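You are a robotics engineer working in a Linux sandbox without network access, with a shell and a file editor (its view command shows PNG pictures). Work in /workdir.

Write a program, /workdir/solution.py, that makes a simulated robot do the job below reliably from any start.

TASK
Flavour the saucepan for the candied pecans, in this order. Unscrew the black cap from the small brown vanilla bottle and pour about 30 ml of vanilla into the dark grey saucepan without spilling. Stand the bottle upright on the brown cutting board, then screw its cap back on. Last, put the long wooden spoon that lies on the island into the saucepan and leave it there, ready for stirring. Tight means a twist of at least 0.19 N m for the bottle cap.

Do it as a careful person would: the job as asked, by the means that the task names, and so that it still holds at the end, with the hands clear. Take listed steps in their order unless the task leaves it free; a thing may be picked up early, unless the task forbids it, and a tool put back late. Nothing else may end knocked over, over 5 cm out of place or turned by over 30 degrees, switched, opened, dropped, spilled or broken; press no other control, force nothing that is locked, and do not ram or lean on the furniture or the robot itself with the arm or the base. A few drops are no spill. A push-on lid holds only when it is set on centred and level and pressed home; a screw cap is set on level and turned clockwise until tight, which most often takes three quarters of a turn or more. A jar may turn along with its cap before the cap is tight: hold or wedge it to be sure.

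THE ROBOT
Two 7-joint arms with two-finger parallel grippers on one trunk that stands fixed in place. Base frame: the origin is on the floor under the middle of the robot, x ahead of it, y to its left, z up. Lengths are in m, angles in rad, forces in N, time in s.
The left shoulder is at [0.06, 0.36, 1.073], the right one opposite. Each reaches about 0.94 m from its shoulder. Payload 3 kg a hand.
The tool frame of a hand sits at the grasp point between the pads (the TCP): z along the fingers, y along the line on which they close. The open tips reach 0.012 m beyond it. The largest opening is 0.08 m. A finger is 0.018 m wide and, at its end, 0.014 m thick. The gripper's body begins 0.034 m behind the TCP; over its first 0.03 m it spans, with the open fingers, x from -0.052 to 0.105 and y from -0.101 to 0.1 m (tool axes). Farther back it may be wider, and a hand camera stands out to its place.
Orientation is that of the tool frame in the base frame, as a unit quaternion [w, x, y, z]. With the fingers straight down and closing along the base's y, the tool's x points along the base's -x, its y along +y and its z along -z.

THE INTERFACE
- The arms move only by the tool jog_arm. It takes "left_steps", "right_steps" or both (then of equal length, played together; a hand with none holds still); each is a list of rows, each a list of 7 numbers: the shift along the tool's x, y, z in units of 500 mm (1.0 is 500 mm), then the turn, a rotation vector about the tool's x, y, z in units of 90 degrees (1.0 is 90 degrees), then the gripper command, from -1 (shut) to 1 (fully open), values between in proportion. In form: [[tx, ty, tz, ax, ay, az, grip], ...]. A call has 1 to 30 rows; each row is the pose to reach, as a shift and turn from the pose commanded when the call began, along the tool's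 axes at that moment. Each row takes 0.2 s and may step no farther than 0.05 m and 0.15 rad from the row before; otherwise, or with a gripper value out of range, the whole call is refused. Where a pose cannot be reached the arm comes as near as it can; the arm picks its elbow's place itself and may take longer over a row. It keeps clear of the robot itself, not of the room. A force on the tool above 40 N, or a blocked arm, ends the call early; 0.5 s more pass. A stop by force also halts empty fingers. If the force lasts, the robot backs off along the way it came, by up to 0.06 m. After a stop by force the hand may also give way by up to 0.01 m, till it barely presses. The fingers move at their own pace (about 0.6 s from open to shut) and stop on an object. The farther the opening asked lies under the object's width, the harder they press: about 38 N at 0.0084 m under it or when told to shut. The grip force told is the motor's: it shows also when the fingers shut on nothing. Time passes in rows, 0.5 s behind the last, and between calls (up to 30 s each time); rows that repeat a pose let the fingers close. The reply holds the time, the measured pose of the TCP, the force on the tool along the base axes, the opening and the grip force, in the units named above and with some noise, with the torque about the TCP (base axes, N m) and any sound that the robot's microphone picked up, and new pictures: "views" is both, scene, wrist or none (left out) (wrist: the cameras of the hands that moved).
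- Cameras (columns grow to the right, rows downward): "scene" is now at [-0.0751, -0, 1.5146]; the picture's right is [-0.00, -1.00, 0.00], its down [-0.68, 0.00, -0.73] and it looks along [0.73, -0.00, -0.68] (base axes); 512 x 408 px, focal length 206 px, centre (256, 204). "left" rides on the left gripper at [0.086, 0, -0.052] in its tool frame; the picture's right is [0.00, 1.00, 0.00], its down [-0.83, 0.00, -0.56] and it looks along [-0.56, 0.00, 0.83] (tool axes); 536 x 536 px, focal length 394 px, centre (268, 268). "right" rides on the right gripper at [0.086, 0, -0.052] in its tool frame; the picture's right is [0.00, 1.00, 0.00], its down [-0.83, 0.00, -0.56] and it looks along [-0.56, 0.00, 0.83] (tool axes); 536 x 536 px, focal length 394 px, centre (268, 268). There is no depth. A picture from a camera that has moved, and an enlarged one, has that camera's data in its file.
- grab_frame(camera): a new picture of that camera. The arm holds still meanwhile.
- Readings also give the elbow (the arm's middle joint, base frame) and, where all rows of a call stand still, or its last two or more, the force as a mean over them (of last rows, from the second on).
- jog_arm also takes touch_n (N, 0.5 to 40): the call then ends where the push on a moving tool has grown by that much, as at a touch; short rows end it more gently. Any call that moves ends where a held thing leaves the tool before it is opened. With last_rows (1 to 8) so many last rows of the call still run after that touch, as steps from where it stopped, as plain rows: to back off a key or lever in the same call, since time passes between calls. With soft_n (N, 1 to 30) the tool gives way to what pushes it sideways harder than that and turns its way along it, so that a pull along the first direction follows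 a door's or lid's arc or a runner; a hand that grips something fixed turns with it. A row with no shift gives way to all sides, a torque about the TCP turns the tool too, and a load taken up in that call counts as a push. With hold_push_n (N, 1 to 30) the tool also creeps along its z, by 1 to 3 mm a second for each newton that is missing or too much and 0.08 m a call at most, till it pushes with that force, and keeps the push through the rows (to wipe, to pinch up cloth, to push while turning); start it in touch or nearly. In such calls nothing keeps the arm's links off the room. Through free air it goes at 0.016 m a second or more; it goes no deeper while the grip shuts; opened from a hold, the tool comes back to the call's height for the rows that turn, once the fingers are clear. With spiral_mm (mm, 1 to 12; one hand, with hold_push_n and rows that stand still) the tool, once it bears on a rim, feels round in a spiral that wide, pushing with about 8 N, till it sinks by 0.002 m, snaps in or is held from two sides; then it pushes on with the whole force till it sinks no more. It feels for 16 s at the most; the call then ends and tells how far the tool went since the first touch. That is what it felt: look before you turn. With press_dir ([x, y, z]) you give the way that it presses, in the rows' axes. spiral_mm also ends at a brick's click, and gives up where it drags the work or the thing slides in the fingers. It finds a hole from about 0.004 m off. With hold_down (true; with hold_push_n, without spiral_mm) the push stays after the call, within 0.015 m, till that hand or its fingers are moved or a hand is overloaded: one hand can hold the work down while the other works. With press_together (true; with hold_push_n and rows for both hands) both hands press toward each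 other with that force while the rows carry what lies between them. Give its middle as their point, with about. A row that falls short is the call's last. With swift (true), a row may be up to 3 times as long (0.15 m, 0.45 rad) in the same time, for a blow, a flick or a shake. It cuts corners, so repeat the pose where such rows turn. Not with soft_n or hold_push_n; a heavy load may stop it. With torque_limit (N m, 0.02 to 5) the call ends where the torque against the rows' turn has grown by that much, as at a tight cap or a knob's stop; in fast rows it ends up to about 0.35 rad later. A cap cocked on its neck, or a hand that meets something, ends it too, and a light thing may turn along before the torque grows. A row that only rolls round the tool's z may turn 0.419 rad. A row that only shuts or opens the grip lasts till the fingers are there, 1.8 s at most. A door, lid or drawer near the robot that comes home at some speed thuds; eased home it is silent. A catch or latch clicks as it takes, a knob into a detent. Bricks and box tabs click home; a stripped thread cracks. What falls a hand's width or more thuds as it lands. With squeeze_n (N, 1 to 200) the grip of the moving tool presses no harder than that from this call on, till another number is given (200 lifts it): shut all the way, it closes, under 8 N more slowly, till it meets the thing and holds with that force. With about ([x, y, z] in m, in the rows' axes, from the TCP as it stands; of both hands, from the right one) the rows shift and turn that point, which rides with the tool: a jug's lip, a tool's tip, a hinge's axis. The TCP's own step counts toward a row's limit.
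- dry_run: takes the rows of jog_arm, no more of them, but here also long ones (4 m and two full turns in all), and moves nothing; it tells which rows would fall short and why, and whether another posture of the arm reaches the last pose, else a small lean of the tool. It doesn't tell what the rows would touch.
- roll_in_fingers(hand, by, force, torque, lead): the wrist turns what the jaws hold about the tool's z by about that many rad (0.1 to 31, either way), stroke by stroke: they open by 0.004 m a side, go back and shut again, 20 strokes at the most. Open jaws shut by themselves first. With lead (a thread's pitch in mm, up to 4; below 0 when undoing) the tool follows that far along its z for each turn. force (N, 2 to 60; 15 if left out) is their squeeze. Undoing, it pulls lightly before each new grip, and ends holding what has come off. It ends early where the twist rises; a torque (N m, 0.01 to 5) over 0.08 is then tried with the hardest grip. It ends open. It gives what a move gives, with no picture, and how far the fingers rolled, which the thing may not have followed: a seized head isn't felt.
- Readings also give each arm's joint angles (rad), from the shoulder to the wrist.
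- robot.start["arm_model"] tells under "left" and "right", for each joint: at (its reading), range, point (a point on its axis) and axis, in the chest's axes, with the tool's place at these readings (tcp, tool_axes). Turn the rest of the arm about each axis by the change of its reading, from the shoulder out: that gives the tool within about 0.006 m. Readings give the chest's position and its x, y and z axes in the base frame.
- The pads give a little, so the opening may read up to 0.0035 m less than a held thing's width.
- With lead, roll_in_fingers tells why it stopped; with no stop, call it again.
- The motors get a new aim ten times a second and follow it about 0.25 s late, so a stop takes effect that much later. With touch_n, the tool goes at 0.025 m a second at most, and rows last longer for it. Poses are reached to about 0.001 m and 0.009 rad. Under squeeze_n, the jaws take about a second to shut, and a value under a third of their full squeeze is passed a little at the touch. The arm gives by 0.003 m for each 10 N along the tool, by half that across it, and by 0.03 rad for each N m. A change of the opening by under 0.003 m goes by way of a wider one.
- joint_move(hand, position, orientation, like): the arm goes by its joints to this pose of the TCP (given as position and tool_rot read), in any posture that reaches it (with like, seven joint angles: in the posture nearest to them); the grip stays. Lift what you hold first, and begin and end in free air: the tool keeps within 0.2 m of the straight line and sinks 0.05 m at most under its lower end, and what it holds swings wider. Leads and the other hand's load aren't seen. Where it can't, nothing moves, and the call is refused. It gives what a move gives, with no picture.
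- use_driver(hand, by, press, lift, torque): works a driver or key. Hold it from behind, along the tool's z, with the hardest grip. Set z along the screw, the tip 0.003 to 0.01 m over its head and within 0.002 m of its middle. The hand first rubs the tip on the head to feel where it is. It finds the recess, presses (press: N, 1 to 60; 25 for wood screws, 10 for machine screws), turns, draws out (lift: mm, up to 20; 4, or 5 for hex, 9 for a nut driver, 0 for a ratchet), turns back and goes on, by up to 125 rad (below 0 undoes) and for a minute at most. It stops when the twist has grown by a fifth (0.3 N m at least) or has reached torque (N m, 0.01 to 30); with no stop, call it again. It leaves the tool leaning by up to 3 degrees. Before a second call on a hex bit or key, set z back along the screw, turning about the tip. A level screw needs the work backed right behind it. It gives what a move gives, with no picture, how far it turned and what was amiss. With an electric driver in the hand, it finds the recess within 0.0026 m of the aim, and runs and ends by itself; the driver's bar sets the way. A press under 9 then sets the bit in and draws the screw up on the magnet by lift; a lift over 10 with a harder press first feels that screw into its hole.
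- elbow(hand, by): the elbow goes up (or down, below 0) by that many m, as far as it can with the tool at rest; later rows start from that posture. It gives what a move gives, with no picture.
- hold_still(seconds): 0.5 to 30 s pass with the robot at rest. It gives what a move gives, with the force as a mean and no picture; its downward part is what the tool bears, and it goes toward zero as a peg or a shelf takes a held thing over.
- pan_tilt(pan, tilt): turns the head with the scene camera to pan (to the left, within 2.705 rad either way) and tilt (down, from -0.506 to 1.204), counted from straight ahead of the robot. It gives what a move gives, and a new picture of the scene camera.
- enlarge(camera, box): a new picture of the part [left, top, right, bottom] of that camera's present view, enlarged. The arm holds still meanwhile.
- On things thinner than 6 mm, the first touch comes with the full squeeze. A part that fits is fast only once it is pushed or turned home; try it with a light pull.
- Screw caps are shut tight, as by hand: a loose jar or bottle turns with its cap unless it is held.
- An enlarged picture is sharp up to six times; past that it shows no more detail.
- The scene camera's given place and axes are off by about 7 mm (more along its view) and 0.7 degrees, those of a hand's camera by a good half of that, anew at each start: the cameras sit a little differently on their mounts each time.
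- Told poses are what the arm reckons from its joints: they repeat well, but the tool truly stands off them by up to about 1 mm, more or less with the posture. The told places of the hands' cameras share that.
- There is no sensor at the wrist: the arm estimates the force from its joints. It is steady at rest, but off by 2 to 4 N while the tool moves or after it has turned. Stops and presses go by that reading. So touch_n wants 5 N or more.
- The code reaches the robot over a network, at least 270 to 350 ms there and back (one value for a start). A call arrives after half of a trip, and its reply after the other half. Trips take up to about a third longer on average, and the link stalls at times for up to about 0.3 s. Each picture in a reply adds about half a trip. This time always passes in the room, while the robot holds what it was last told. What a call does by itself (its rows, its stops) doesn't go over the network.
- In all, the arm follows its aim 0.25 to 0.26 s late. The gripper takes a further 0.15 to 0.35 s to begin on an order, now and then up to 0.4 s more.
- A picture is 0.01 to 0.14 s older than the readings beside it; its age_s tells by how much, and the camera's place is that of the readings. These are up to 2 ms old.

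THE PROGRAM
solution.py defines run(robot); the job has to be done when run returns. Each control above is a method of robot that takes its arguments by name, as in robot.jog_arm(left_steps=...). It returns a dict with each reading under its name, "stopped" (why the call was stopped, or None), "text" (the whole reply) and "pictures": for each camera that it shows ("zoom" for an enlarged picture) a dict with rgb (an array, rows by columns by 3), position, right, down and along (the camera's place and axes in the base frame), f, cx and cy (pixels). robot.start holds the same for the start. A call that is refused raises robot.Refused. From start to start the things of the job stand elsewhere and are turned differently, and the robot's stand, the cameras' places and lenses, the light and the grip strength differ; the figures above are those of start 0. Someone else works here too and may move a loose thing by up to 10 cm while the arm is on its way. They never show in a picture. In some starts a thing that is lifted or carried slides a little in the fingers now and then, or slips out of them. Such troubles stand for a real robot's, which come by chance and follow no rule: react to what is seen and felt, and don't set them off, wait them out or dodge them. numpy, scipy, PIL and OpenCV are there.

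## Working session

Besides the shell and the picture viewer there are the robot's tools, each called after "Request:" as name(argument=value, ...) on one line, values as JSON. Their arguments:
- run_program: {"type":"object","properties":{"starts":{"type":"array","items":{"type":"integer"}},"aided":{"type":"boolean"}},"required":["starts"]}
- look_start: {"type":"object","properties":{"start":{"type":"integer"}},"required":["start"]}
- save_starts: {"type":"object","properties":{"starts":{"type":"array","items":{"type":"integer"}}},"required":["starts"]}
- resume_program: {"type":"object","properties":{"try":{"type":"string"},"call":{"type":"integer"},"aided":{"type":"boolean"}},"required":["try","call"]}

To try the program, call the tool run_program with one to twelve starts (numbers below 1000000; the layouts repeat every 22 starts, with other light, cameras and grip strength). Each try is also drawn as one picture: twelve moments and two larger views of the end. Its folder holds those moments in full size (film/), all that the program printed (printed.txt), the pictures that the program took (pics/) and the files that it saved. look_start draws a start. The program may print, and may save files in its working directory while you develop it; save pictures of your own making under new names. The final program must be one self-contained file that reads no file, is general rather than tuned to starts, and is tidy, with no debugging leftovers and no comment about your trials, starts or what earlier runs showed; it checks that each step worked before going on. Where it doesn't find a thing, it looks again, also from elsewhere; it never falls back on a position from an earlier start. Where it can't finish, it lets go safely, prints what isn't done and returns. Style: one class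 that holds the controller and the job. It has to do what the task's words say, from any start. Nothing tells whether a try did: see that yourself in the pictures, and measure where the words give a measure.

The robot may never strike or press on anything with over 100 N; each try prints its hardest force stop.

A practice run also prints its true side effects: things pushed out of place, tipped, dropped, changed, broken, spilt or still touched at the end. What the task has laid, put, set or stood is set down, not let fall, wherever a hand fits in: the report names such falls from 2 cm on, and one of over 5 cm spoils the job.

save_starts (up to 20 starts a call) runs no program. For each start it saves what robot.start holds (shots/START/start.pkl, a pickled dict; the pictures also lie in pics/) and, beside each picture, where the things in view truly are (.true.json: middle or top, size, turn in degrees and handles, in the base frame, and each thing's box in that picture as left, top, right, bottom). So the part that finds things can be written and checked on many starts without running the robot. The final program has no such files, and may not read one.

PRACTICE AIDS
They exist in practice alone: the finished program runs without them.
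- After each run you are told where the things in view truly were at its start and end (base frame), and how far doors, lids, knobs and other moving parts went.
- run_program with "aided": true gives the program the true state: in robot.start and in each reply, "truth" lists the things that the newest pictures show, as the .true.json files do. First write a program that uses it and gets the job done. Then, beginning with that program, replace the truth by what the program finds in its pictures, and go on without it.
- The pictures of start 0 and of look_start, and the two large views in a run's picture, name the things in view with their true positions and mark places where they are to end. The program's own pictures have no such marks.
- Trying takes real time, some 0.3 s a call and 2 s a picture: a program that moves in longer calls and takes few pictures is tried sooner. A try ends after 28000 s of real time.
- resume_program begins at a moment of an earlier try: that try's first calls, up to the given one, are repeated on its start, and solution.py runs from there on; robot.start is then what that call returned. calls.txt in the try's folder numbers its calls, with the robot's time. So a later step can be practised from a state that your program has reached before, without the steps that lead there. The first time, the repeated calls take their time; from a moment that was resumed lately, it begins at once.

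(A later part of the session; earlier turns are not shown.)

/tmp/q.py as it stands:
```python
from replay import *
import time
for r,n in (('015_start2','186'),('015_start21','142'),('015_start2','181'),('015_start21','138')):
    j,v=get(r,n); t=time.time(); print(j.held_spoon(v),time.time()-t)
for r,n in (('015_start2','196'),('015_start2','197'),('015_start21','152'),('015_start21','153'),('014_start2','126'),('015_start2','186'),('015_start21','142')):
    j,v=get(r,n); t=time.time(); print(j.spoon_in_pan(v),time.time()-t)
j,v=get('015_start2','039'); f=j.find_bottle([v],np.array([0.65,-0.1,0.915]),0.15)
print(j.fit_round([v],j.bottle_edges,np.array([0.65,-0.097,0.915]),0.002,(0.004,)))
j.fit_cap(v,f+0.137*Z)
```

```bash
cd /workdir/dev && cat src/30_vision.py
```

```text
    # ------------------------------------------------------------------ pictures

    def view(self, picture, camera, gap=FULL_GAP):
        """A picture with its corrected camera and the colour fields that the finders use."""
        axes = np.array([picture["right"], picture["down"], picture["along"]])
        view = {"origin": np.array(picture["position"]), "axes": axes, "f": picture["f"],
                "centre": np.array([picture["cx"], picture["cy"]]) - 0.5, "rgb": picture["rgb"]}
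        smooth = cv2.GaussianBlur(picture["rgb"].astype(np.float32), (0, 0), 0.8)
        log = np.log(smooth + 12.0)
        if camera != "scene":
            tool = Rotation.from_matrix(axes.T @ CAMERA_AXES).as_matrix()
            view["tool"] = (view["origin"] - tool @ CAMERA_PLACE, tool)
        if camera in self.mount:
            view = self.remounted(view, self.mount[camera])
            log[self.finger_mask(view, gap)] = np.nan
        red, green, blue = log.transpose(2, 0, 1)
        view.update(colour=log / 0.6, dark=-(red + green) / 0.7, red=(red - green) / 0.12,
                    yellow=(green - blue) / 0.12)
        return view

    @staticmethod
    def remounted(view, error):
        """The view after a shift of its camera along its own axes and a small roll."""
        right, down, along = view["axes"]
        return dict(view, origin=view["origin"] + error[:3] @ view["axes"],
                    axes=np.array([right + error[3] * down, down - error[3] * right, along]))

    def finger_mask(self, view, gap):
        place, tool = view["tool"]
        mask = np.zeros(view["rgb"].shape[:2], np.uint8)
        for sign in (-1, 1):
            corners = [(x, sign * (gap / 2 + y), z) for x in (-0.009, 0.009)
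                       for y, z in ((0, 0.011), (0.015, 0.011), (0, -0.006), (0.012, -0.03), (0.03, -0.03))]
            pixels = self.project(view, place + np.array(corners) @ tool.T)
            cv2.fillConvexPoly(mask, cv2.convexHull(pixels.round().astype(np.int32)), 1)
        return mask > 0

    @staticmethod
    def project(view, points):
        local = (points - view["origin"]) @ view["axes"].T
        return view["centre"] + view["f"] * local[..., :2] / np.maximum(local[..., 2:], 1e-3)

    def sample(self, view, field, points):
        """The field where the points appear; NaN out of sight."""
        pixels = np.clip(self.project(view, points), -9, 9999).astype(np.float32)
        flat = pixels.reshape(-1, pixels.shape[-2], 2)
        values = cv2.remap(view[field], flat, None, cv2.INTER_LINEAR, borderValue=(np.nan,) * 3)
        return values.reshape(pixels.shape[:-1] + view[field].shape[2:])

    def contrast(self, view, field, edges):
        """How clearly the field drops from the inner to the outer edge points: -1 to 1, NaN if unseen.

        For the field "colour" any change counts.
        """
        drop = self.sample(view, field, edges[0]) - self.sample(view, field, edges[1])
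        return np.tanh(np.linalg.norm(drop, axis=-1) if field == "colour" else drop)

    @staticmethod
    def rating(contrasts, seen=0.6):
        """Mean contrast along the last axis, lowered where less than the given share is in sight."""
        count = np.maximum(np.isfinite(contrasts).sum(-1), seen * contrasts.shape[-1])
        return np.nansum(contrasts, -1) / count

    @staticmethod
    def climb(score, start, steps):
        """The local maximum of score near start, and its value."""
        start, steps = np.array(start, float), np.array(steps, float)
        simplex = np.vstack([np.zeros(len(start)), np.eye(len(start))])
        best = minimize(lambda x: -score(start + x * steps), simplex[0], method="Nelder-Mead",
                        options={"initial_simplex": simplex, "xatol": 0.02, "fatol": 1e-4})
        return start + best.x * steps, -best.fun

    @staticmethod
    def lattice(middle, reach, step):
        """Points of a level square about middle, indexed by x and then y."""
        ticks = np.arange(-round(reach / step), round(reach / step) + 1) * step
        return middle + ticks[:, None, None] * X + ticks[None, :, None] * Y

    @staticmethod
    def peaks(scores, count, apart):
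        top = np.argwhere(scores == maximum_filter(scores, size=2 * apart + 1))
        return [tuple(index) for index in top[np.argsort(-scores[tuple(top.T)])[:count]]]

    def calibrate(self, hand, picture):
        """Find how the hand's camera sits on its mount from the edges of the open finger pads."""
        view = self.view(picture, hand)
        place, tool = view["tool"]
        points, normals = [], []
        for sign in (-1, 1):
            face, back, tip, root = sign * 0.04, sign * 0.049, 0.0102, -0.0048
            for start, end, normal in (((0.008, back, root), (0.008, back, tip), sign * Y),
                                       ((0.008, face, tip), (0.008, back, tip), Z),
                                       ((0.008, face, root), (0.008, back, root), -Z),
                                       ((0.008, sign * 0.048, root), (-0.008, sign * 0.048, root), sign * Y)):
                points += list(np.linspace(start, end, 12)[1:-1])
                normals += [normal] * 10
        points, normals = place + np.array(points) @ tool.T, np.array(normals) @ tool.T

        def score(error, width):
            edges = (points - width * normals, points + width * normals)
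            return self.rating(self.contrast(self.remounted(view, error), "dark", edges), 1.0)

        ticks = np.arange(-0.010, 0.0101, 0.001)
        errors = np.stack(np.meshgrid(ticks, ticks, 1.6 * ticks), -1).reshape(-1, 3)
        moved = points - (errors @ view["axes"])[:, None]
        coarse = self.rating(self.contrast(view, "dark", (moved - 0.001 * normals, moved + 0.001 * normals)), 1.0)
        error = np.append(errors[coarse.argmax()], 0.0)
        for width in (0.0006, 0.0002):
            error, _ = self.climb(lambda e: score(e, width), error, [0.0005] * 3 + [0.005])
        if score(error, 0.0006) > 0.7:
            self.mount[hand] = error

    # ------------------------------------------------------------------ outlines

    def silhouette(self, view, profile, foot, width, axis=Z, count=64):
        """Points just inside and just outside the outline of a round, convex thing."""
        first = self.unit(np.cross(axis, X if abs(axis[0]) < 0.9 else Y))
        angles = np.linspace(0, 2 * np.pi, 48, endpoint=False)[:, None]
        ring = np.cos(angles) * first + np.sin(angles) * np.cross(axis, first)
        points = np.concatenate([foot + radius * ring + height * axis for radius, height in profile])
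        hull = cv2.convexHull(self.project(view, points).astype(np.float32), returnPoints=False)[:, 0]
        loop = points[np.append(hull, hull[0])]
        sides = np.diff(loop, axis=0)
        run = np.append(0, np.cumsum(np.linalg.norm(np.diff(self.project(view, loop), axis=0), axis=1)))
        at = np.interp((np.arange(count) + 0.5) / count * run[-1], run, np.arange(len(run)))
        side = np.minimum(at.astype(int), len(sides) - 1)
        outline = loop[side] + (at - side)[:, None] * sides[side]
        normals = self.unit(np.cross(sides[side], outline - view["origin"]))
        normals *= np.sign(((outline - points.mean(0)) * normals).sum(1))[:, None]
        return np.array([outline - width * normals, outline + width * normals])

    def bottle_edges(self, view, foot, width, axis=Z):
        """The outline of the capped bottle: its body where the cap doesn't hide it, and the cap."""
        top = foot + CAP_TOP * axis
        body = self.silhouette(view, BODY_PROFILE, foot, width, axis)
        sight = self.unit(body[1] - view["origin"])
        clear = np.linalg.norm(np.cross(top - 0.016 * axis - view["origin"], sight), axis=1) > 0.023
        return np.concatenate([body[:, clear], self.silhouette(view, CAP_PROFILE, top, width, axis, 36)], 1)

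    def cap_edges(self, view, top, width):
        """The outline of the level cap and the edge of its top."""
        return np.concatenate([self.silhouette(view, CAP_PROFILE, top, width),
                               top + self.disc_edges(CAP_RADIUS - 0.0005, width, 32)], 1)

    def rim_edges(self, view, foot, width):
        """The saucepan's rim, which is lighter than the wall below it."""
        rim = foot + PAN_HEIGHT * Z + self.disc_edges(PAN_RADIUS - 0.001, 0.0, 64)[0]
        return np.array([rim - (0.006 + width) * Z, rim])

    def fit_round(self, views, edges, guess, reach, widths, field="dark"):
        """Slide a round thing over a level plane until its outline fits; place and rating."""
        place = np.array(guess, float)
        for width in widths:
            shifts = self.lattice(np.zeros(3), reach, width / 2).reshape(-1, 1, 3)
            outlines = [edges(view, place, width) for view in views]
            scores = self.rating(np.concatenate(
                [self.contrast(view, field, outline[:, None] + shifts) for view, outline in zip(views, outlines)],
                -1), 0.8 / len(views))
            place, reach = place + shifts[scores.argmax(), 0], 1.5 * width
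        return place, scores.max()

    def search_flat(self, views, field, edges, middle, reach, step, angles):
        """Rate a flat outline at every place of a lattice and every angle."""
        margin = int(np.ceil(np.linalg.norm(edges, axis=-1).max() / step)) + 1
        places = self.lattice(middle, reach, step)
        size = len(places)
        wide = self.lattice(middle, (size // 2 + margin) * step, step)
        maps = np.array([self.sample(view, field, wide) for view in views])
        scores = np.zeros((len(angles), size, size), np.float32)
        for total, angle in zip(scores, angles):
            cells = np.round(edges @ self.turn(Z * angle).T / step).astype(int) + margin
            for (i, j, _), (k, m, _) in zip(*cells):
                drop = np.clip(maps[:, i:i + size, j:j + size] - maps[:, k:k + size, m:m + size], -1, 1)
                seen = np.isfinite(drop)
                total += np.where(seen, drop, 0).sum(0) / np.maximum(seen.sum(0, dtype=np.float32), 1)
        return places, scores / edges.shape[1]

    def fit_flat(self, views, field, edges, middle, reach, step, angles):
        """Best place, angle and rating of a flat outline; edges(width) gives its point pairs."""
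        places, scores = self.search_flat(views, field, edges(1.2 * step), middle, reach, step, angles)
        best = np.unravel_index(scores.argmax(), scores.shape)
        pose = [*places[best[1:]][:2], angles[best[0]]]

        def score(pose, outline):
            placed = outline @ self.turn(Z * pose[2]).T + [pose[0], pose[1], middle[2]]
            contrasts = np.array([self.contrast(view, field, placed) for view in views])
            seen = np.isfinite(contrasts).sum(0)
            return self.rating(np.where(seen > 0, np.nansum(contrasts, 0) / np.maximum(seen, 1), np.nan), 0.8)

        for width in (step, step / 2, step / 4):
            outline = edges(width)
            pose, _ = self.climb(lambda p: score(p, outline), pose, [width, width, 6 * width])
        return np.array([pose[0], pose[1], middle[2]]), pose[2], score(pose, edges(0.8 * step))

    @staticmethod
    def board_edges(width):
        along = np.linspace(-0.88, 0.88, 10)[:, None]
        half = np.append(BOARD_HALF, 0)
        sides = [(sign * out, side) for out, side in ((X, Y), (Y, X)) for sign in (-1, 1)]
        points = np.concatenate([(out + along * side) * half for out, side in sides])
        normals = np.repeat([out for out, _ in sides], len(along), 0)
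        return np.array([points - width * normals, points + width * normals])

    def spoon_edges(self, width):
        middle, length, breadth = SPOON_BOWL
        angles = np.linspace(-2.4, 2.4, 13)[:, None]
        along = np.linspace(-SPOON_HALF + 0.008, middle - length - 0.01, 9)[:, None]
        points = [middle * X + length * np.cos(angles) * X + breadth * np.sin(angles) * Y,
                  along * X + SPOON_RADIUS * Y, along * X - SPOON_RADIUS * Y, [-SPOON_HALF * X]]
        normals = [self.unit(breadth * np.cos(angles) * X + length * np.sin(angles) * Y),
                   [Y] * len(along), [-Y] * len(along), [-X]]
        points, normals = np.concatenate(points), np.concatenate(normals)
        return np.array([points - min(width, SPOON_RADIUS) * normals, points + width * normals])

    @staticmethod
    def disc_edges(radius, width, count=24):
        angles = np.linspace(0, 2 * np.pi, count, endpoint=False)[:, None]
        ring = np.cos(angles) * X + np.sin(angles) * Y
        return np.array([(radius - width) * ring, (radius + width) * ring])

    # ------------------------------------------------------------------ finders

    def find_board(self, views):
        """Middle of the board's top and the board's axes, or None."""
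        angles = np.radians(np.arange(-90, 90, 5))
        place, angle, score = self.fit_flat(views, "red", self.board_edges, WITHIN_REACH, 0.4, 0.0125, angles)
        self.note("board", place, angle, score)
        return (place, self.turn(Z * angle)) if score > 0.5 else None

    def find_pan(self, views, near):
        """Middle of the saucepan's foot, or None."""
        rim = np.array([near[0], near[1], BOARD_TOP + PAN_HEIGHT])
        places, scores = self.search_flat(views, "dark", self.disc_edges(PAN_RADIUS, 0.012), rim, 0.32, 0.008, [0])
        fits = []
        for peak in self.peaks(scores[0], 4, 4):
            foot, score = self.fit_round(views, lambda v, p, w: self.silhouette(v, PAN_PROFILE, p, w),
                                         places[peak] - PAN_HEIGHT * Z, 0.03, (0.01, 0.005))
            fits.append((score, foot))
        score, foot = max(fits, key=lambda fit: fit[0])
        foot, fine = self.fit_round(views, self.rim_edges, foot, 0.016, (0.002, 0.001))
        self.note("pan", foot, sorted(f[0] for f in fits), fine)
        return foot if score > 0.45 else None

    def find_handle(self, view, pan):
        """The level direction in which the saucepan's steel handle points."""
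        ways = self.disc_edges(1.0, 0.0, 90)[0][:, None]
        spans = np.linspace(0.14, 0.25, 12)[:, None]
        spine = pan + spans * ways + np.interp(spans, (0.14, 0.19, 0.25), (0.105, 0.124, 0.13)) * Z
        left, right = (self.contrast(view, "colour", (spine, spine + sign * 0.025 * np.cross(ways, Z)))
                       for sign in (-1, 1))
        scores = self.rating(np.minimum(left, right))
        self.note("handle", np.degrees(np.arctan2(*ways[scores.argmax(), 0, 1::-1])), np.sort(scores)[::-1][[0, 4, 8]])
        return ways[scores.argmax(), 0]

    def find_workplace(self, view):
        """The board, the saucepan on it and the direction of its handle; or None."""
        board = self.find_board([view])
        pan = None if board is None else self.find_pan([view], board[0])
        return None if pan is None else (board, pan, self.find_handle(view, pan))

    def find_bottle(self, views, near, reach):
        """Middle of the foot of the bottle that stands upright at the height of near, or None."""
        places = self.lattice(near, reach, 0.005)
        drops = []
        for view in views:
            aside = self.unit(np.cross(places - view["origin"], Z))
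            for height, radius in ((0.015, 0.03), (0.05, 0.03), (0.08, 0.03), (0.095, 0.03), (0.128, 0.015)):
                for out in (aside, -aside):
                    edges = [places + height * Z + (radius + margin) * out for margin in (-0.008, 0.008)]
                    drops.append(self.contrast(view, "dark", edges))
        scores = self.rating(np.stack(drops, -1), 0.8 / len(views))
        fits = []
        for peak in self.peaks(scores, 6, 4):
            foot, score = self.fit_round(views, self.bottle_edges, places[peak], 0.02, (0.006, 0.004))
            fits.append((score, foot))
        score, foot = max(fits, key=lambda fit: fit[0])
        self.note("bottle", foot, sorted(f[0] for f in fits if f[0] == score or np.linalg.norm(f[1] - foot) > 0.04))
        return foot if score > 0.45 else None

    def find_loose(self, view, near, reach):
        """Middle and axis of the capped bottle, standing or lying, or None."""
        def fit(middle, axis, span, widths):
            def edges(view, place, width):
                return self.bottle_edges(view, place - CAP_TOP / 2 * axis, width, axis)

            middle = self.ground(middle) + max(BOTTLE_RADIUS, CAP_TOP / 2 * axis[2]) * Z
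            middle, score = self.fit_round([view], edges, middle, span, widths, "colour")
            return score + self.rating(self.contrast(view, "dark", edges(view, middle, 0.003))) / 3, middle, axis

        places = self.lattice(self.at_height(near, COUNTER + 0.04), reach, 0.005)
        brown = self.sample(view, "red", places) + self.sample(view, "dark", places)
        fits = [fit(places[peak], axis, 0.06, [0.005, 0.003])
                for peak in self.peaks(cv2.blur(np.nan_to_num(brown, nan=-99), (5, 5)), 5, 10)
                for axis in (Z, *self.disc_edges(1.0, 0.0, 24)[0])]
        fits = [fit(middle, self.turn(angle * Z) @ axis, 0.006, [0.0025])
                for _, middle, axis in sorted(fits, key=lambda found: -found[0])[:8]
                for angle in np.radians(np.arange(-9, 10, 3))]
        score, middle, axis = max(fits, key=lambda found: found[0])
        self.note("fallen", middle, axis, score, max([0] + [f[0] for f in fits if np.linalg.norm(f[1] - middle) > 0.02 or f[2] @ axis < 0.9]))
        return (middle, axis) if score > 0.7 else None

    def find_spoon(self, views, near, reach):
        """Middle of the lying spoon and the direction of its bowl, or None."""
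        middle = self.at_height(near, COUNTER + SPOON_RADIUS)
        place, heading, score = self.fit_flat(views, "yellow", self.spoon_edges, middle, reach, 0.005,
                                              np.radians(np.arange(-180, 180, 3)))
        self.note("spoon", place, np.degrees(heading), score)
        return (place, self.turn(Z * heading) @ X) if score > 0.55 else None

    def find_cap(self, view, near, reach):
        """Middle of the cap's top, a plain disc, exactly, from a hand close above it; or None."""
        places = self.lattice(near, reach, 0.002)[:, :, None]
        inner, outer = self.disc_edges(CAP_RADIUS - 0.0005, 0.0025, 16)
        scores = self.rating(self.contrast(view, "colour", (places + inner, places + outer))
                             - self.contrast(view, "colour", (places + inner, places - 0.3 * inner)), 0.9)
        fits = []
        for peak in self.peaks(scores, 6, 5):
            top, edge = self.fit_round([view], self.cap_edges, places[peak][0], 0.004, (0.0015, 0.0007), "colour")
            rings = top + self.disc_edges(CAP_RADIUS - 0.006, 0.0035)
            mottle = self.rating(self.contrast(view, "colour", (rings[1], np.roll(rings[0], 6, 0))))
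            body = self.silhouette(view, BODY_PROFILE, top - CAP_TOP * Z, 0.004)
            fits.append((edge - mottle + self.rating(self.contrast(view, "dark", body)) / 2, top))
        score, top = max(fits, key=lambda fit: fit[0])
        self.note("cap", top, score, max([f[0] for f in fits if np.linalg.norm(f[1] - top) > 0.004]))
        return top if score > 0.42 else None

    def fit_upright(self, view, edges, guess, reach):
        """Place and rating of a dark upright thing seen from the side, free in all three directions."""
        place = np.array(guess, float)
        for width in (reach / 4, reach / 8, reach / 16):
            ticks = np.arange(-reach, reach + 1e-9, width / 2)
            shifts = np.stack(np.meshgrid(ticks, ticks, ticks), -1).reshape(-1, 1, 3)
            scores = self.rating(self.contrast(view, "dark", edges(view, place, width)[:, None] + shifts), 0.8)
            place, reach = place + shifts[scores.argmax(), 0], 2 * width
        return place, scores.max()

    def neck_edges(self, view, top, width):
        edges = self.silhouette(view, NECK_PROFILE, top, width, count=96)
        return edges[:, edges.mean(0)[:, 2] > top[2] + NECK_PROFILE[0][1] + 0.001]

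    def find_neck(self, view):
        """Top of the open neck of the bottle that is upright between the level fingers, or None."""
        guess = view["tool"][0] + (NECK_TOP - HOLD_HEIGHT) * Z
        top, score = self.fit_upright(view, self.neck_edges, guess, 0.008)
        self.note("neck", top, score, top - guess)
        return top if score > 0.7 else None

    def rate_spoons(self, view, middles, ways, width, seen=0.8):
        """How well the spoon, at any slope, fits the picture for each of the middles and directions."""
        middle, length, breadth = SPOON_BOWL
        along = np.linspace(-0.96, 0.94, 28)[:, None] * SPOON_HALF
        half = np.maximum(SPOON_RADIUS, breadth * np.sqrt(np.maximum(1 - ((along - middle) / length) ** 2, 0)))
        middles, ways = (vectors.reshape(-1, 1, 3) for vectors in np.broadcast_arrays(middles, ways))
        spine = middles + along * ways
        aside = self.unit(np.cross(ways, spine - view["origin"]))
        flat = (aside * self.unit(np.cross(ways, Z))).sum(-1, keepdims=True)
        radius = np.sqrt((half * flat) ** 2 + SPOON_RADIUS ** 2 * (1 - flat ** 2))
        ends = np.repeat([-1.0, 1.0], 4)[:, None] * ways
        edges = [np.concatenate([spine + (radius + margin) * aside, spine - (radius + margin) * aside,
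                                 middles + (SPOON_HALF + 1.5 * margin) * ends], 1) for margin in (-width, width)]
        return self.rating(self.contrast(view, "yellow", edges), seen)

    def spoon_lies(self, view, middle, way):
        """Whether a close picture, which shows only a part of the spoon, has it where it lay."""
        shifts = (np.arange(-0.1, 0.101, 0.003)[:, None, None] * way
                  + np.arange(-0.003, 0.0031, 0.001)[:, None] * np.cross(Z, way)).reshape(-1, 3)
        scores = self.rate_spoons(view, middle + shifts, way, 0.003, 0.4)
        there = scores[np.abs(shifts @ way) < 0.012].max()
        self.note("spoon", middle + shifts[scores.argmax()], there, scores.max())
        return there > max(0.6, scores.max() - 0.04)

    def held_spoon(self, view):
        """How far from its middle toward the bowl the left hand holds the spoon, and how far it dips."""
        place, tool = self.pose("left")
        offsets, dips = (grid.reshape(-1, 1) for grid in np.meshgrid(np.arange(-0.14, 0.1, 0.003),
                                                                     np.arange(-0.4, 0.41, 0.02)))
        ways = np.sin(dips) * tool[:, 2] - np.cos(dips) * tool[:, 0]
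        middles = place + SPOON_DEPTH * tool[:, 2] - offsets * ways
        aside = self.unit(np.cross(tool[:, 0], place - view["origin"]))
        scores = np.max([self.rate_spoons(view, middles + error * aside, ways, 0.004)
                         for error in np.linspace(-0.006, 0.006, 7)], 0)
        best = scores.argmax()
        self.note("spoon", middles[best], offsets[best], dips[best], scores[best])
        return (offsets[best, 0], dips[best, 0]) if scores[best] > 0.3 else None

    def spoon_in_pan(self, view):
        """Whether the spoon's bowl is on the saucepan's floor and its handle on the rim."""
        angles, depths, sides = (grid.reshape(-1, 1) for grid in np.meshgrid(
            np.radians(np.arange(0, 360, 3)), np.arange(0.03, 0.09, 0.01), np.arange(-0.04, 0.041, 0.004)))
        level = np.cos(angles) * X + np.sin(angles) * Y
        tips = self.pan + depths * level + sides * np.cross(Z, level) + (PAN_FLOOR + 0.003) * Z
        ways = self.unit((depths + np.sqrt(PAN_RADIUS ** 2 - sides ** 2)) * level - PAN_HEIGHT * Z)
        scores = self.rate_spoons(view, tips - SPOON_HALF * ways, ways, 0.004)
        self.note("spoon", (tips - SPOON_HALF * ways)[scores.argmax()], scores.max())
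        return scores.max() > 0.6

    def drips(self, before, after):
        """Whether drops show below the mouth of the tipped bottle that weren't in the picture before."""
        old, new = (view["colour"][:330, 385:, 2] for view in (before, after))
        darkening = cv2.erode(old, np.ones((13, 13), np.uint8)) - new - np.median(old - new)
        self.note("drips", np.count_nonzero(darkening > 0.4), np.degrees(np.arccos(after["tool"][1][2, 0])))
        return np.count_nonzero(darkening > 0.4) > 25
```

```bash
cd /workdir/dev && head -c 29000 src/40_job.py
```

```text
    # ------------------------------------------------------------------ looking round

    def seek(self, name, hand, near, finder):
        """What the finder sees about the place; the hand looks from other sides until it sees it."""
        for above, heading in ((0.40, 0.0), (0.45, 0.6), (0.45, -0.6), (0.55, 0.0)):
            found = finder(self.look_at(hand, self.at_height(near, COUNTER), above, heading, 0.15))
            if found is not None:
                return found
        raise RuntimeError(f"the {name} is nowhere to be seen")

    def survey(self):
        pictures = self.robot.start["pictures"]
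        for hand in HANDS:
            self.calibrate(hand, pictures[hand])
            for heading in (0.4, -0.4, 0.0):
                if hand not in self.mount:
                    self.move(hand, self.aim[hand][0] - 0.03 * Z, self.downward(heading))
                    self.calibrate(hand, self.act("grab_frame", camera=hand)["pictures"][hand])
            self.mount.setdefault(hand, np.zeros(4))
        self.note("mount", self.mount)
        views = [self.view(picture, camera) for camera, picture in pictures.items()]
        board = self.find_board(views)
        near = WITHIN_REACH if board is None else board[0]
        self.board, self.pan, self.handle = self.seek("saucepan on its board", "left", near, self.find_workplace)
        self.bottle = self.find_bottle(views, self.at_height(WITHIN_REACH - 0.15 * Y, COUNTER), 0.4)
        self.spot = self.choose_spot()
        self.note("spot", self.spot - self.board[0])

    def pan_moved(self):
        """Look at the saucepan from the side with the right hand; tells whether it stands elsewhere now."""
        seen = self.find_pan([self.look_at("right", self.pan + 0.06 * Z, 0.42, 1.0, 0.45)], self.pan)
        if seen is None:
            seen = self.seek("saucepan", "right", self.pan - 0.2 * Y, lambda view: self.find_pan([view], self.pan))
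        moved = np.linalg.norm(seen - self.pan) > 0.01
        if moved:
            self.pan = seen
        return moved

    def ground(self, place):
        """The point under the place on the board or on the counter."""
        middle, axes = self.board
        return self.at_height(place, BOARD_TOP if (np.abs((place - middle) @ axes)[:2] < BOARD_HALF).all() else COUNTER)

    def room(self, places):
        """Level distance of the places from the saucepan and its handle."""
        spine = self.pan + np.linspace(0, PAN_HANDLE, 16)[:, None] * self.handle
        radii = np.append(PAN_RADIUS, np.full(15, 0.012))
        return (np.linalg.norm((places[..., None, :] - spine)[..., :2], axis=-1) - radii).min(-1)

    def choose_spot(self):
        """A place near the board's front right corner with room for the bottle and the hand that holds it."""
        middle, axes = self.board
        wish = middle - 0.10 * X - 0.13 * Y
        places = self.lattice(wish, 0.35, 0.01).reshape(-1, 3)
        places = places[(np.abs((places - middle) @ axes)[:, :2] < BOARD_HALF - 0.055).all(1)]
        outline = np.array([0.04 * X, 0.055 * Y, -0.055 * Y, -0.034 * X + 0.1 * Y, -0.034 * X - 0.1 * Y])
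        room = np.minimum(self.room(places[:, None] + outline).min(1), 0.03)
        above = places + (CAP_TOP + 0.045) * Z
        too_far = np.linalg.norm(above - self.drawn_in("right", above, self.downward()), axis=1)
        return places[np.argmax(room - too_far - 0.1 * np.linalg.norm(places - wish, axis=1))]

    def way_round(self, start, goal):
        """A place between start and goal by which the bottle passes the saucepan's handle."""
        middle = (start + goal) / 2
        places = self.lattice(middle, 0.12, 0.01).reshape(-1, 3)
        ways = np.concatenate([np.linspace(start, places, 10)[2:], np.linspace(places, goal, 10)])
        room = np.minimum(self.room(ways).min(0), BOTTLE_RADIUS + 0.02)
        return places[np.argmax(room - 0.05 * np.linalg.norm(places - middle, axis=1))]

    # ------------------------------------------------------------------ opening the bottle

    def pick_cap(self, top):
        """Grip the cap from above, following it if it is moved; tells whether the hand has it."""
        self.opening["right"] = 0.06
        view = self.look_at("right", top, 0.10)
        for attempt in range(TRIES):
            top = self.find_cap(view, top, 0.15)
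            if top is None:
                return False
            if attempt and np.linalg.norm((top - self.aim["right"][0])[:2]) < 0.004:
                grasp = self.at_height(top, max(top[2] + CAP_GRIP - CAP_TOP, self.ground(top)[2] + 0.014))
                self.havens["right"] = (grasp, self.downward())
                if self.move("right", grasp, self.downward(), speed=0.05):
                    self.grip("right", 0)
                return self.holds("right", 2 * CAP_RADIUS)
            self.reach("right", top + 0.035 * Z, self.downward(), speed=0.1)
            view = self.look("right")
        return False

    def carry_bottle(self):
        """Take the bottle to its spot, low and slowly so that a fall leaves it upright; tells whether it came."""
        start, goal = (self.at_height(place, BOARD_TOP + CAP_GRIP + 0.02) for place in (self.aim["right"][0], self.spot))
        for place in (start, self.way_round(start, goal), goal):
            if not self.carry("right", place, self.downward(), speed=0.035):
                return False
        self.havens["right"] = (self.spot + CAP_GRIP * Z, self.downward())
        self.lower("right", BOARD_TOP + CAP_GRIP - 0.001)
        return self.holds("right", 2 * CAP_RADIUS)

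    def right_bottle(self, middle, way):
        """Stand the fallen bottle up about the edge of its foot: held lightly, its cap pivots between the pads."""
        heading = (np.arctan2(way[1], way[0]) + np.pi / 2) % np.pi - np.pi / 2
        self.opening["right"] = 0.06
        view = self.look_at("right", middle, 0.24, heading, -0.2)
        middle, way = self.find_fallen([view], self.ground(middle), 0.05) or (middle, way)
        edge = self.ground(middle) - CAP_TOP / 2 * way
        lever = (CAP_TOP - CAP_HEIGHT / 2) * way + BOTTLE_RADIUS * Z
        arc = [(edge + self.turn(angle * np.cross(way, Z)) @ lever + 0.002 * Z, self.downward(heading))
               for angle in np.linspace(0, np.pi / 2, 28)]
        self.reach("right", arc[0][0] + 0.12 * Z, arc[0][1])
        self.lower("right", arc[0][0][2])
        self.grip("right", 0, squeeze_n=7)
        if self.holds("right", 2 * CAP_RADIUS):
            self.follow("right", arc)
        self.grip("right", 0.06, squeeze_n=200)

    def seek_bottle(self, near):
        """The foot of the capped bottle, which is stood up first if it has fallen over."""
        def finder(view):
            fallen = self.find_fallen([view], self.at_height(near, COUNTER), 0.3)
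            if fallen is None:
                return self.find_bottle([view], self.at_height(near, COUNTER), 0.4)
            self.right_bottle(*fallen)
            return self.aim["right"][0]

        return self.ground(self.seek("bottle", "right", near, finder))

    def approach_bottle(self, foot):
        """Bring the open left hand round the body of the standing bottle, from the front."""
        grasp = foot + HOLD_HEIGHT * Z
        self.reach("left", grasp - 0.07 * X + 0.02 * Z, self.level())
        self.reach("left", grasp, self.level(), speed=0.06)

    def hold_bottle(self):
        self.havens["left"] = self.aim["left"]
        self.grip("left", 0)
        self.check_hold("left", "bottle", 2 * BOTTLE_RADIUS)

    def fetch_bottle(self):
        """Bring the bottle onto the board, where the left hand takes hold of its body."""
        waiting = self.spot + [-0.12, 0.15, HOLD_HEIGHT + 0.03]
        self.repose("left", self.at_height(waiting, CLEAR_HEIGHT), self.level(), SIDE_POSTURE)
        self.reach("left", waiting, self.level())
        if self.bottle is None:
            self.bottle = self.seek_bottle(self.spot - 0.2 * Y)
        for _ in range(TRIES):
            if self.pick_cap(self.bottle + CAP_TOP * Z) and self.carry_bottle():
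                break
            if self.holds("right", 2 * CAP_RADIUS):
                self.lower("right", COUNTER + CAP_GRIP)
            self.grip("right", 0.06)
            self.bottle = self.seek_bottle(self.aim["right"][0])
        else:
            raise RuntimeError("the bottle does not stay in the hand")
        self.approach_bottle(self.spot)
        self.hold_bottle()

    def neck(self):
        for _ in range(3):
            top = self.find_neck(self.look("left"))
            if top is not None:
                return top
        raise RuntimeError("the open bottle is not seen upright in the hand")

    def unscrew_cap(self):
        """Turn the cap stroke by stroke until it lifts off."""
        grasp = self.spot + CAP_GRIP * Z
        for stroke in range(1, TRIES + 1):
            self.grip("right", 0.042)
            self.reach("right", grasp, self.downward(-STROKE), spin=1.8)
            self.grip("right", 0)
            self.check_hold("right", "cap", 2 * CAP_RADIUS)
            turns = stroke * STROKE / np.pi
            grasp = self.spot + (CAP_GRIP + THREAD_PITCH * turns) * Z
            self.move("right", grasp, self.downward(STROKE), spin=0.7)
            if turns > 0.75:
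                lifted = self.move("right", grasp + 0.016 * Z, self.downward(STROKE), speed=0.016, touch_n=12)
                if lifted and self.holds("right", 2 * CAP_RADIUS):
                    break
                self.move("right", grasp, self.downward(STROKE), speed=0.016)
        else:
            raise RuntimeError("the cap does not come off")
        self.havens["right"] = (self.at_height(self.spot - 0.08 * X - 0.14 * Y, COUNTER + 0.015), self.downward())
        if self.carry("right", grasp + 0.04 * Z, speed=0.1):
            self.cap_seat = grasp - self.neck()

    # ------------------------------------------------------------------ pouring

    def regain_bottle(self):
        """Back off from the open bottle that slid out of the left hand, and take it again where it stands."""
        if self.gap("left") > 0.004:
            self.lower("left", BOARD_TOP + HOLD_HEIGHT)
        self.release_bottle()
        place, tool = self.aim["left"]
        self.reach("left", place - 0.14 * tool[:, 2] + 0.02 * Z, speed=0.08)
        for aside in (0.0, -0.06, 0.06):
            lookout = self.spot + [-0.14, aside, 0.1]
            self.reach("left", self.at_height(lookout, self.aim["left"][0][2]), self.level())
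            self.reach("left", lookout)
            foot = self.find_bottle([self.look("left")], self.spot, 0.12)
            if foot is not None:
                break
        else:
            raise RuntimeError("the open bottle fell and is not seen standing")
        self.approach_bottle(self.ground(foot))
        self.reach("left", self.at_height(self.neck(), self.aim["left"][0][2]), speed=0.03)
        self.hold_bottle()

    def regain_cap(self):
        """Take the cap up again if it fell: off the neck, or from where it lies, with the bottle out of the way."""
        for _ in range(3):
            if self.holds("right", 2 * CAP_RADIUS):
                return
            if self.pick_cap(self.spot + CAP_TOP * Z):
                self.unscrew_cap()
                continue
            self.grip("right", 0.06)
            self.bring_bottle()
            for aside in (0.0, -0.15):
                near = self.ground(self.spot + aside * Y) + CAP_HEIGHT * Z
                top = self.find_cap(self.look_at("right", near, 0.25, 1.0, 0.15), near, 0.2)
                if top is not None and self.pick_cap(self.ground(top) + CAP_HEIGHT * Z):
                    break
            self.pan_moved()
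            self.stand_bottle()
        self.check_hold("right", "cap", 2 * CAP_RADIUS)

    def open_bottle(self):
        self.unscrew_cap()
        self.rise("right", CLEAR_HEIGHT, speed=0.1)
        self.regain_cap()

    def bring_bottle(self):
        """Bring the open bottle over the saucepan, while the right hand stands off and watches the pan."""
        upright = self.level(POUR_HEADING)
        self.pan_moved()
        for _ in range(TRIES):
            lifted = self.at_height(self.aim["left"][0], POUR_HEIGHT - 0.02)
            over = self.at_height(self.pan - POUR_OFFSET * upright[:, 1], POUR_HEIGHT)
            if not (self.carry("left", lifted, speed=0.08) and self.carry("left", over, upright, speed=0.1)
                    and self.find_neck(self.look("left")) is not None):
                self.stand_bottle()
            elif not self.pan_moved():
                return
        raise RuntimeError("the bottle does not get to the saucepan")

    def pour(self):
        self.bring_bottle()
        upright = self.aim["left"][1]
        try:
            self.tip(upright)
        finally:
            self.reach("left", tool=upright, spin=0.35)

    def tip(self, upright):
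        """Tip the bottle in small steps until it drips, and on by the angle that holds the measure."""
        place = self.aim["left"][0]
        self.reach("left", place, upright @ self.turn(POUR_FROM * Z), spin=0.3)
        view, wet = self.look("left"), []
        for angle in np.arange(POUR_FROM + POUR_STEP, POUR_LIMIT, POUR_STEP):
            if not self.follow("left", [(place, upright @ self.turn(angle * Z))], views="wrist"):
                raise RuntimeError("the hand was stopped while pouring")
            before, view = view, self.view(self.state["pictures"]["left"], "left", self.gap("left"))
            tilt = np.arccos(view["tool"][1][2, 0])
            if self.drips(before, view):
                wet.append(tilt)
            if len(wet) < 3:
                continue
            onset = np.median(wet[:3] - POUR_STEP * np.arange(3))  # a lone speck or a missed drop doesn't count
            if tilt > onset + POUR_TILT - POUR_STEP / 2:
                self.note("poured", np.degrees(onset), np.degrees(tilt), np.degrees(angle))
                self.act("hold_still", seconds=POUR_DRAIN)
                return
        raise RuntimeError("no vanilla is seen to flow")

    # ------------------------------------------------------------------ shutting the bottle

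    def release_bottle(self):
        """Open in two stages, so that a pad that clings doesn't drag the bottle along."""
        self.grip("left", 2 * BOTTLE_RADIUS + 0.005)
        self.grip("left", FULL_GAP)

    def lower_bottle(self):
        """Carry the upright bottle over its spot and down onto the board; tells whether the hand still has it."""
        grasp = self.spot + HOLD_HEIGHT * Z
        start, tool = self.aim["left"]
        height = max(start[2] - 0.02, grasp[2] + 0.025)
        way = [(self.at_height(start, height), tool)] if height > start[2] else []
        way += [(self.at_height(grasp, height), self.level()), (grasp + 0.025 * Z, self.level())]
        if not all(self.carry("left", *pose, speed=0.08) for pose in way):
            return False
        self.lower("left", grasp[2] - 0.001)
        return self.holds("left", 2 * BOTTLE_RADIUS)

    def stand_bottle(self):
        """Set the bottle down, let it settle on its foot and hold it again."""
        for _ in range(TRIES):
            if not self.holds("left", 2 * BOTTLE_RADIUS):
                self.regain_bottle()
            if self.lower_bottle():
                break
        else:
            raise RuntimeError("the bottle does not get to the board")
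        self.release_bottle()
        self.reach("left", self.spot + HOLD_HEIGHT * Z, self.level())
        self.hold_bottle()

    def seat_cap(self):
        """Set the cap level onto the neck, feeling for it if it lands on the neck's edge."""
        for _ in range(4):
            self.regain_cap()
            seat, tool = self.neck() + self.cap_seat, self.downward(STROKE)
            if self.carry("right", seat + 0.045 * Z, tool) and self.carry("right", seat + 0.018 * Z, speed=0.08):
                self.lower("right", seat[2] - 0.002)
                if self.holds("right", 2 * CAP_RADIUS) and self.pose("right")[0][2] > seat[2] + 0.003:
                    self.follow("right", [self.aim["right"]] * 3, hold_push_n=8, spiral_mm=5)
                    self.aim["right"] = self.pose("right")
                self.note("seat", self.pose("right")[0] - seat)
                if self.holds("right", 2 * CAP_RADIUS) and self.pose("right")[0][2] < seat[2] + 0.007:
                    return
            self.rise("right", seat[2] + 0.045, speed=0.05)
        raise RuntimeError("the cap does not go onto the neck")

    def tighten_cap(self):
        """Turn the cap clockwise; tells whether it came up tight after a fair part of a turn, not cocked."""
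        axis, rolled = self.aim["right"][0], 0.0
        for _ in range(TRIES):
            reply = self.act("roll_in_fingers", hand="right", by=2 * STROKE, force=38, torque=CAP_TWIST,
                             lead=1000 * THREAD_PITCH)
            self.aim["right"], self.opening["right"] = self.pose("right"), 0.045
            rolled += abs(reply["fingers rolled"])
            if "torque asked for" in reply["text"]:
                self.note("tight", rolled)
                return rolled > np.pi
            self.move("right", self.at_height(axis, self.aim["right"][0][2]), self.downward(STROKE), spin=0.7)
        return False

    def screw_cap(self):
        for attempt in range(3):
            if attempt:
                self.unscrew_cap()
            self.seat_cap()
            self.havens["right"] = self.aim["right"]
            if self.tighten_cap():
                break
        else:
            raise RuntimeError("the cap does not tighten")
        top = self.spot + CAP_TOP * Z
        self.rise("right", top[2] + 0.06, speed=0.1)
        self.release_bottle()
        self.reach("left", self.aim["left"][0] - 0.07 * X + 0.02 * Z, self.level(), speed=0.06)
        self.reach("left", self.at_height(self.spot - 0.11 * X + 0.12 * Y, CLEAR_HEIGHT), self.level())
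        if self.find_cap(self.look("right"), top, 0.03) is None and self.seek_bottle(self.spot)[2] < BOARD_TOP:
            raise RuntimeError("the bottle does not stand on the board")

    # ------------------------------------------------------------------ the spoon

    def palm_room(self, place, way):
        """Gap between a hand that grips the lying spoon there and the saucepan or the bottle."""
        gaps = []
        for middle, radius in ((self.pan, PAN_RADIUS), (self.spot, BOTTLE_RADIUS)):
            offsets = np.abs([(middle - place) @ way, (middle - place) @ np.cross(Z, way)])
            gaps.append(np.linalg.norm(np.maximum(offsets - PALM_HALF, 0)) - radius)
        return min(gaps)

    def spoon_grasp(self, middle, way):
        """How far from its middle toward the bowl the spoon is best gripped, and the hand's pose there."""
        offset = max(np.arange(-0.125, 0.051, 0.005),
                     key=lambda along: min(self.palm_room(middle + along * way, way), 0.012) - 0.01 * abs(along + 0.01))
        return offset, middle + offset * way, self.downward(np.arctan2(way[1], way[0]))

    def pick_spoon(self):
        """Lift the spoon, following it if it is moved; how far from its middle it is held, or None."""
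        near = self.board[0] - 0.15 * X
        spoon = self.seek("spoon", "left", near, lambda view: self.find_spoon([view], near, 0.35))
        self.opening["left"] = 0.035
        offset, grasp, tool = self.spoon_grasp(*spoon)
        for above in (0.2, 0.09, 0.09, 0.09):
            self.reach("left", grasp + above * Z, tool)
            spoon = self.find_spoon([self.look("left")], spoon[0], 0.15)
            if spoon is None:
                return None
            offset, grasp, tool = self.spoon_grasp(*spoon)
            if above < 0.1 and np.linalg.norm((grasp - self.aim["left"][0])[:2]) < 0.012:
                break
        else:
            return None
        self.note("offset", offset, self.palm_room(grasp, spoon[1]))
        if not (self.move("left", grasp + 0.03 * Z, tool, speed=0.06) and self.spoon_lies(self.look("left"), *spoon)):
            return None
        self.lower("left", grasp[2] + 0.003)
        self.havens["left"] = (self.at_height(grasp, self.pose("left")[0][2] + 0.001), tool)
        self.move("left", *self.havens["left"])
        self.grip("left", 0)
        if self.holds("left", 2 * SPOON_RADIUS):
            self.rise("left", BOARD_TOP + CAP_TOP + 0.025, speed=0.08)
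        return offset if self.holds("left", 2 * SPOON_RADIUS) else None

    def spoon_rest(self, heading, offset, dip=0.0):
        """Where the hand arrives over the saucepan, and its place and axes once the spoon leans on floor and rim."""
        length = SPOON_HALF - offset
        slope = max(0.5, np.arcsin(min(0.055 / length, 0.8)))
        tip = self.pan + self.turn(Z * heading) @ [0.068, 0, PAN_FLOOR + 0.004]
        spoon, tool = (self.downward(heading) @ self.turn(angle * Y) for angle in (slope, slope - dip))
        place = tip + length * spoon[:, 0] - SPOON_DEPTH * tool[:, 2]
        return self.drawn_in("left", place + SPOON_HOVER * Z, tool), place, tool

    def spoon_heading(self, offset):
        """The nearest heading for the spoon that is in reach and clear of the pan's handle and the bottle."""
        way = -self.aim["left"][1][:, 0]
        held = np.arctan2(way[1], way[0])
        for heading in sorted(np.radians(np.arange(-165, 166, 15)), key=lambda angle: abs(angle - held)):
            out = self.turn(Z * heading) @ -X
            hover, place, tool = self.spoon_rest(heading, offset)
            if (out @ self.handle < 0.75 and out @ self.unit(self.spot - self.pan) < 0.6
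                    and np.linalg.norm((hover - place)[:2]) < 0.04
                    and self.in_reach("left", [(hover, tool), (place, tool)])):
                return heading
        raise RuntimeError("the saucepan is out of reach")

    def place_spoon(self, offset):
        """Lean the spoon into the saucepan, unless it leaves the hand on the way."""
        heading, dip = self.spoon_heading(offset), 0.0
        self.note("heading", np.degrees(heading))
        for _ in range(3):
            hover, place, tool = self.spoon_rest(heading, offset, dip)
            self.reach("left", hover, tool, speed=0.12)
            if not self.holds("left", 2 * SPOON_RADIUS):
                return
            hold = self.held_spoon(self.look("right"))
            if hold is not None and (abs(hold[0] - offset) > 0.025 or abs(hold[1] - dip) > 0.15):
                offset, dip = hold
            elif not self.pan_moved():
                break
        self.move("left", place + 0.025 * Z, tool, speed=0.06)
        self.lower("left", place[2] - 0.002)
        self.note("rest", self.pose("left")[0] - place)
        self.grip("left", 0.02)
        self.grip("left", 0.04)
        self.rise("left", place[2] + 0.06, speed=0.06)

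    def add_spoon(self):
        self.pan_moved()
        aside = self.at_height(self.pan - 0.2 * X + 0.08 * Y, CLEAR_HEIGHT + 0.12)
        self.repose("left", aside, self.downward(), self.robot.start["left_joint angles"])
        for _ in range(TRIES):
            offset = self.pick_spoon()
            if offset is not None:
                self.place_spoon(offset)
                self.move("left", aside, self.downward())
                if self.spoon_in_pan(self.look("right")) or self.spoon_in_pan(self.look("left")):
                    return
            self.grip("left", 0.035)
        raise RuntimeError("the spoon does not stay in the hand")

    # ------------------------------------------------------------------ the whole job

    def let_go(self, hand):
        """Set down what the hand still holds, where it is safe, and take the hand away."""
        if self.opening[hand] == 0 and self.gap(hand) > 0.004:
            place, tool = self.havens[hand]
            if np.linalg.norm(place - self.aim[hand][0]) > 0.01:
                self.move(hand, self.at_height(place, max(self.aim[hand][0][2], place[2] + 0.02)), tool, speed=0.06)
                self.move(hand, place + 0.02 * Z, tool, speed=0.06)
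                self.lower(hand, place[2])
            self.grip(hand, min(self.gap(hand) + 0.02, FULL_GAP))
        if self.aim[hand][0][2] < CLEAR_HEIGHT:
            self.move(hand, self.aim[hand][0] - 0.07 * self.aim[hand][1][:, 2] + 0.02 * Z, speed=0.06)
        self.rise(hand, CLEAR_HEIGHT)

    def run(self):
        steps = [("finding the things", self.survey),
                 ("fetching the bottle", self.fetch_bottle),
                 ("unscrewing the cap", self.open_bottle),
                 ("pouring the vanilla", self.pour),
                 ("standing the bottle on the board", self.stand_bottle),
                 ("screwing the cap on", self.screw_cap),
                 ("putting the spoon into the saucepan", self.add_spoon)]
        for index, (_, step) in enumerate(steps):
            try:
                self.note("STEP", step.__name__)
                step()
            except (RuntimeError, self.robot.Refused) as trouble:
                print(f"Stopped: {trouble}. Not done: {', '.join(name for name, _ in steps[index:])}.")
                break
        for hand in ("right", "left"):
            try:
                self.let_go(hand)
            except self.robot.Refused as trouble:
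                print(f"The {hand} hand is not clear: {trouble}")
```

```bash
cd /workdir/dev && cat build ed.py x4.py q.py sum ev mos replay.py src/90_run.py; ls ../runs | tail -20
```

```text
#!/bin/bash
cd /workdir/dev
if [ "$1" = final ]; then cat src/*.py | grep -v 'self\.note(' > ../solution.py; else cat src/*.py harness.py "$@" > ../solution.py; fi
python3 -m py_compile ../solution.py && rm -rf ../__pycache__; date
H,M,V,J='src/10_head.py','src/20_motion.py','src/30_vision.py','src/40_job.py'
def sub(f,a,b):
    s=open(f).read(); assert s.count(a)==1,(f,a,s.count(a)); open(f,'w').write(s.replace(a,b))
def method(f,name,new):
    import re
    s=open(f).read(); m=re.search(r'    def '+name+r'\(.*?(?=\n    def |\n    @|\n    # ---|\Z)',s,re.S); assert m,name
    open(f,'w').write(s[:m.start()]+new+s[m.end():])
class T(Dev):
    """Lays the bottle down on its side, to try the righting."""
    done = False
    def carry_bottle(self):
        if self.done: return super().carry_bottle()
        self.done = True
        rng = np.random.default_rng(int(self.robot.start["left_position"][0] * 1e4))
        p = self.aim["right"][0]
        q = self.at_height(self.spot + [rng.uniform(-0.04, 0.0), rng.uniform(-0.16, -0.02), 0], p[2] + 0.03)
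        self.move("right", p + 0.03 * Z, speed=0.06); self.move("right", q, speed=0.06)
        a = rng.uniform(-np.pi, np.pi); axis = np.array([np.cos(a), np.sin(a), 0])
        self.move("right", self.ground(q) + 0.125 * Z, self.turn(0.75 * axis) @ self.downward(), speed=0.06)
        return False
    def lower(self, hand, height):
        if abs(height - COUNTER - CAP_GRIP) > 1e-6: super().lower(hand, height)
    def open_bottle(self): raise RuntimeError("enough")
JOB = T
from replay import *
import time
for r in ['025_start%d'%s for s in (25,31,36,38,43,47)]+['022_start21','016_start3','016_start5','016_start8']:
    k=0
    try:
      for n,e,cam,T,c in pics(r):
        if c=='right' and e['step'] in('fetch_bottle',) and cam['position'][2]>1.22:
            job,v=setup(e,cam,T,c); b=np.array(T['vanilla bottle']['centre']); w=job.unit(np.array(T['bottle cap']['centre'])-b); t=time.time()
            print(r[4:],n[:3],round(cam['position'][2],2),w.round(2),end=''); job.find_loose(v,b+[0.03,0.04,0],0.25); k+=1
            if k>=4: break
    except Exception as x: print(r,repr(x))
print(time.time()-t)
#!/usr/bin/env python3
import sys,re,glob,os
for d in sorted(glob.glob(f'/workdir/runs/{int(sys.argv[1]):03d}_*'),key=lambda d:int(d.split('start')[-1])):
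    ev=[];step='';n=0
    for l in open(d+'/dev.txt'):
        m=re.match(r'\[(\d+)\]',l)
        if m: n=int(m.group(1))
        if 'STEP' in l: step=l.split()[2][:7]
        if m:
            if 'left the tool' in l: ev.append(f'{step}[{n}]SLIP')
            elif 'stopped' in l and not any(k in l for k in('as much as was asked','twist at the wrist rose')): ev.append(f'{step}[{n}]'+l[l.index('stopped'):][:90].strip())
            if 'heard' in l: ev.append(f'{step}[{n}]'+l[l.index('heard'):].split()[1])
        elif '# short' in l and 'None' in l: ev.append(f'{step}[{n}]'+l.strip()[2:-4])
        elif any('# '+k in l for k in sys.argv[2:]): ev.append(f'[{n}]'+l.strip()[2:])
    print(d.split('/')[-1],n,' '.join(ev),open(d+'/printed.txt').read().strip()[-200:])
#!/usr/bin/env python3
# ev RUNDIRPATTERN from to
import sys,re,glob,os
d=sorted(glob.glob('/workdir/runs/'+sys.argv[1]))[-1]; a,b=int(sys.argv[2]),int(sys.argv[3]); n=0
f=d+'/dev.txt' if os.path.exists(d+'/dev.txt') else d+'/printed.txt'
for l in open(f):
    m=re.match(r'\[(\d+)\]',l)
    if m: n=int(m.group(1))
    if a<=n<=b:
        l=re.sub(r' q=\[.*?\]| w=\S+','',l.rstrip()) if len(sys.argv)<5 else l.rstrip()
        l=l.replace('saucepan','pan').replace("the commanded pose is now the measured one","").replace("the commanded pose now lies on the row's line, as far along as the tool got","").replace("'","").replace(", ",",")
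        if '# short' not in l: print(l[:330])
#!/usr/bin/env python3
# mos cols scale RUNDIR name... [RUNDIR name...]
import sys; sys.path.insert(0,'/workdir/dev')
from common import *
fs=[]
for n in sys.argv[3:]:
    if 'start' in n: d='/workdir/runs/'+n; continue
    fs+=sorted(glob.glob(f'{d}/pics/{n}*.png')) if not n.startswith('f') else sorted(glob.glob(f'{d}/film/{n[1:]}*.png'))
ims=[]
for f in fs:
    i=cv2.imread(f)[...,::-1].copy(); s=float(sys.argv[2])
    if s!=1: i=cv2.resize(i,None,fx=s,fy=s,interpolation=cv2.INTER_AREA)
    cv2.putText(i,f.split('/')[-3][9:]+' '+f.split('/')[-1][:-4],(3,14),0,0.5,(255,255,0),1); ims.append(i)
mosaic(ims,int(sys.argv[1]),'/tmp/a.png')
import sys,glob,pickle,types,importlib.util
sys.path.insert(0,'/workdir/dev')
from common import *
np.set_printoptions(precision=4,suppress=True,linewidth=200)
src=''.join(open(f).read() for f in sorted(glob.glob('/workdir/dev/src/*.py')))+open('/workdir/dev/harness.py').read()
M=types.ModuleType('M'); exec(src,M.__dict__); M.OUT=sys.stdout
globals().update({k:v for k,v in M.__dict__.items() if k.isupper()})
def pics(run):
    """yield (name, job, view, truth) for each picture of a run"""
    d='/workdir/runs/'+run; log=pickle.load(open(d+'/log.pkl','rb'))
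    fs=[f for f in sorted(glob.glob(d+'/pics/*.png')) if '/000_' not in f]
    P={f:json.load(open(f[:-4]+'.json')) for f in fs}; T={}
    for e in log:
        for t in (e['truth'] or [])[::-1]: T[t['name']]=t
        for c,cam in e['cams'].items():
            f=next(f for f in fs if f.endswith(c+'.png') and np.allclose(P[f]['position'],cam['position'],atol=2e-4)); fs=fs[fs.index(f)+1:] if len(e['cams'])==1 else [g for g in fs if g!=f]
            yield f.split('/')[-1][:-4],e,dict(cam,file=f),dict(T),c
def setup(e,cam,T,c):
    job=M.Dev(types.SimpleNamespace(start=e['state'])); job.mount=e['mount']; job.aim=e['aim']; job.truth=T
    job.__dict__.update(e.get('known',{}))
    cam=dict(cam,rgb=cv2.imread(cam['file'])[...,::-1].copy())
    if 'saucepan' in T:
        t=T['saucepan']; y=np.radians(t['yaw']); job.truepan=np.array([t['centre'][0]-0.0885*np.cos(y),t['centre'][1]-0.0885*np.sin(y),0.921])
        if getattr(job,'pan',None) is None: job.pan=job.truepan
    return job,job.view(cam,c,e['state'].get(c+'_finger_gap',0.08))
def get(run,name):
    for n,e,cam,T,c in pics(run):
        if n.startswith(name): return setup(e,cam,T,c)


def run(robot):
    VanillaJob(robot).run()
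022_start7
023_start17
023_start19
023_start3
023_start7
024_start11
024_start14
024_start16
024_start18
024_start2
024_start4
024_start7
024_start8
024_start9
025_start25
025_start31
025_start36
025_start38
025_start43
025_start47
```

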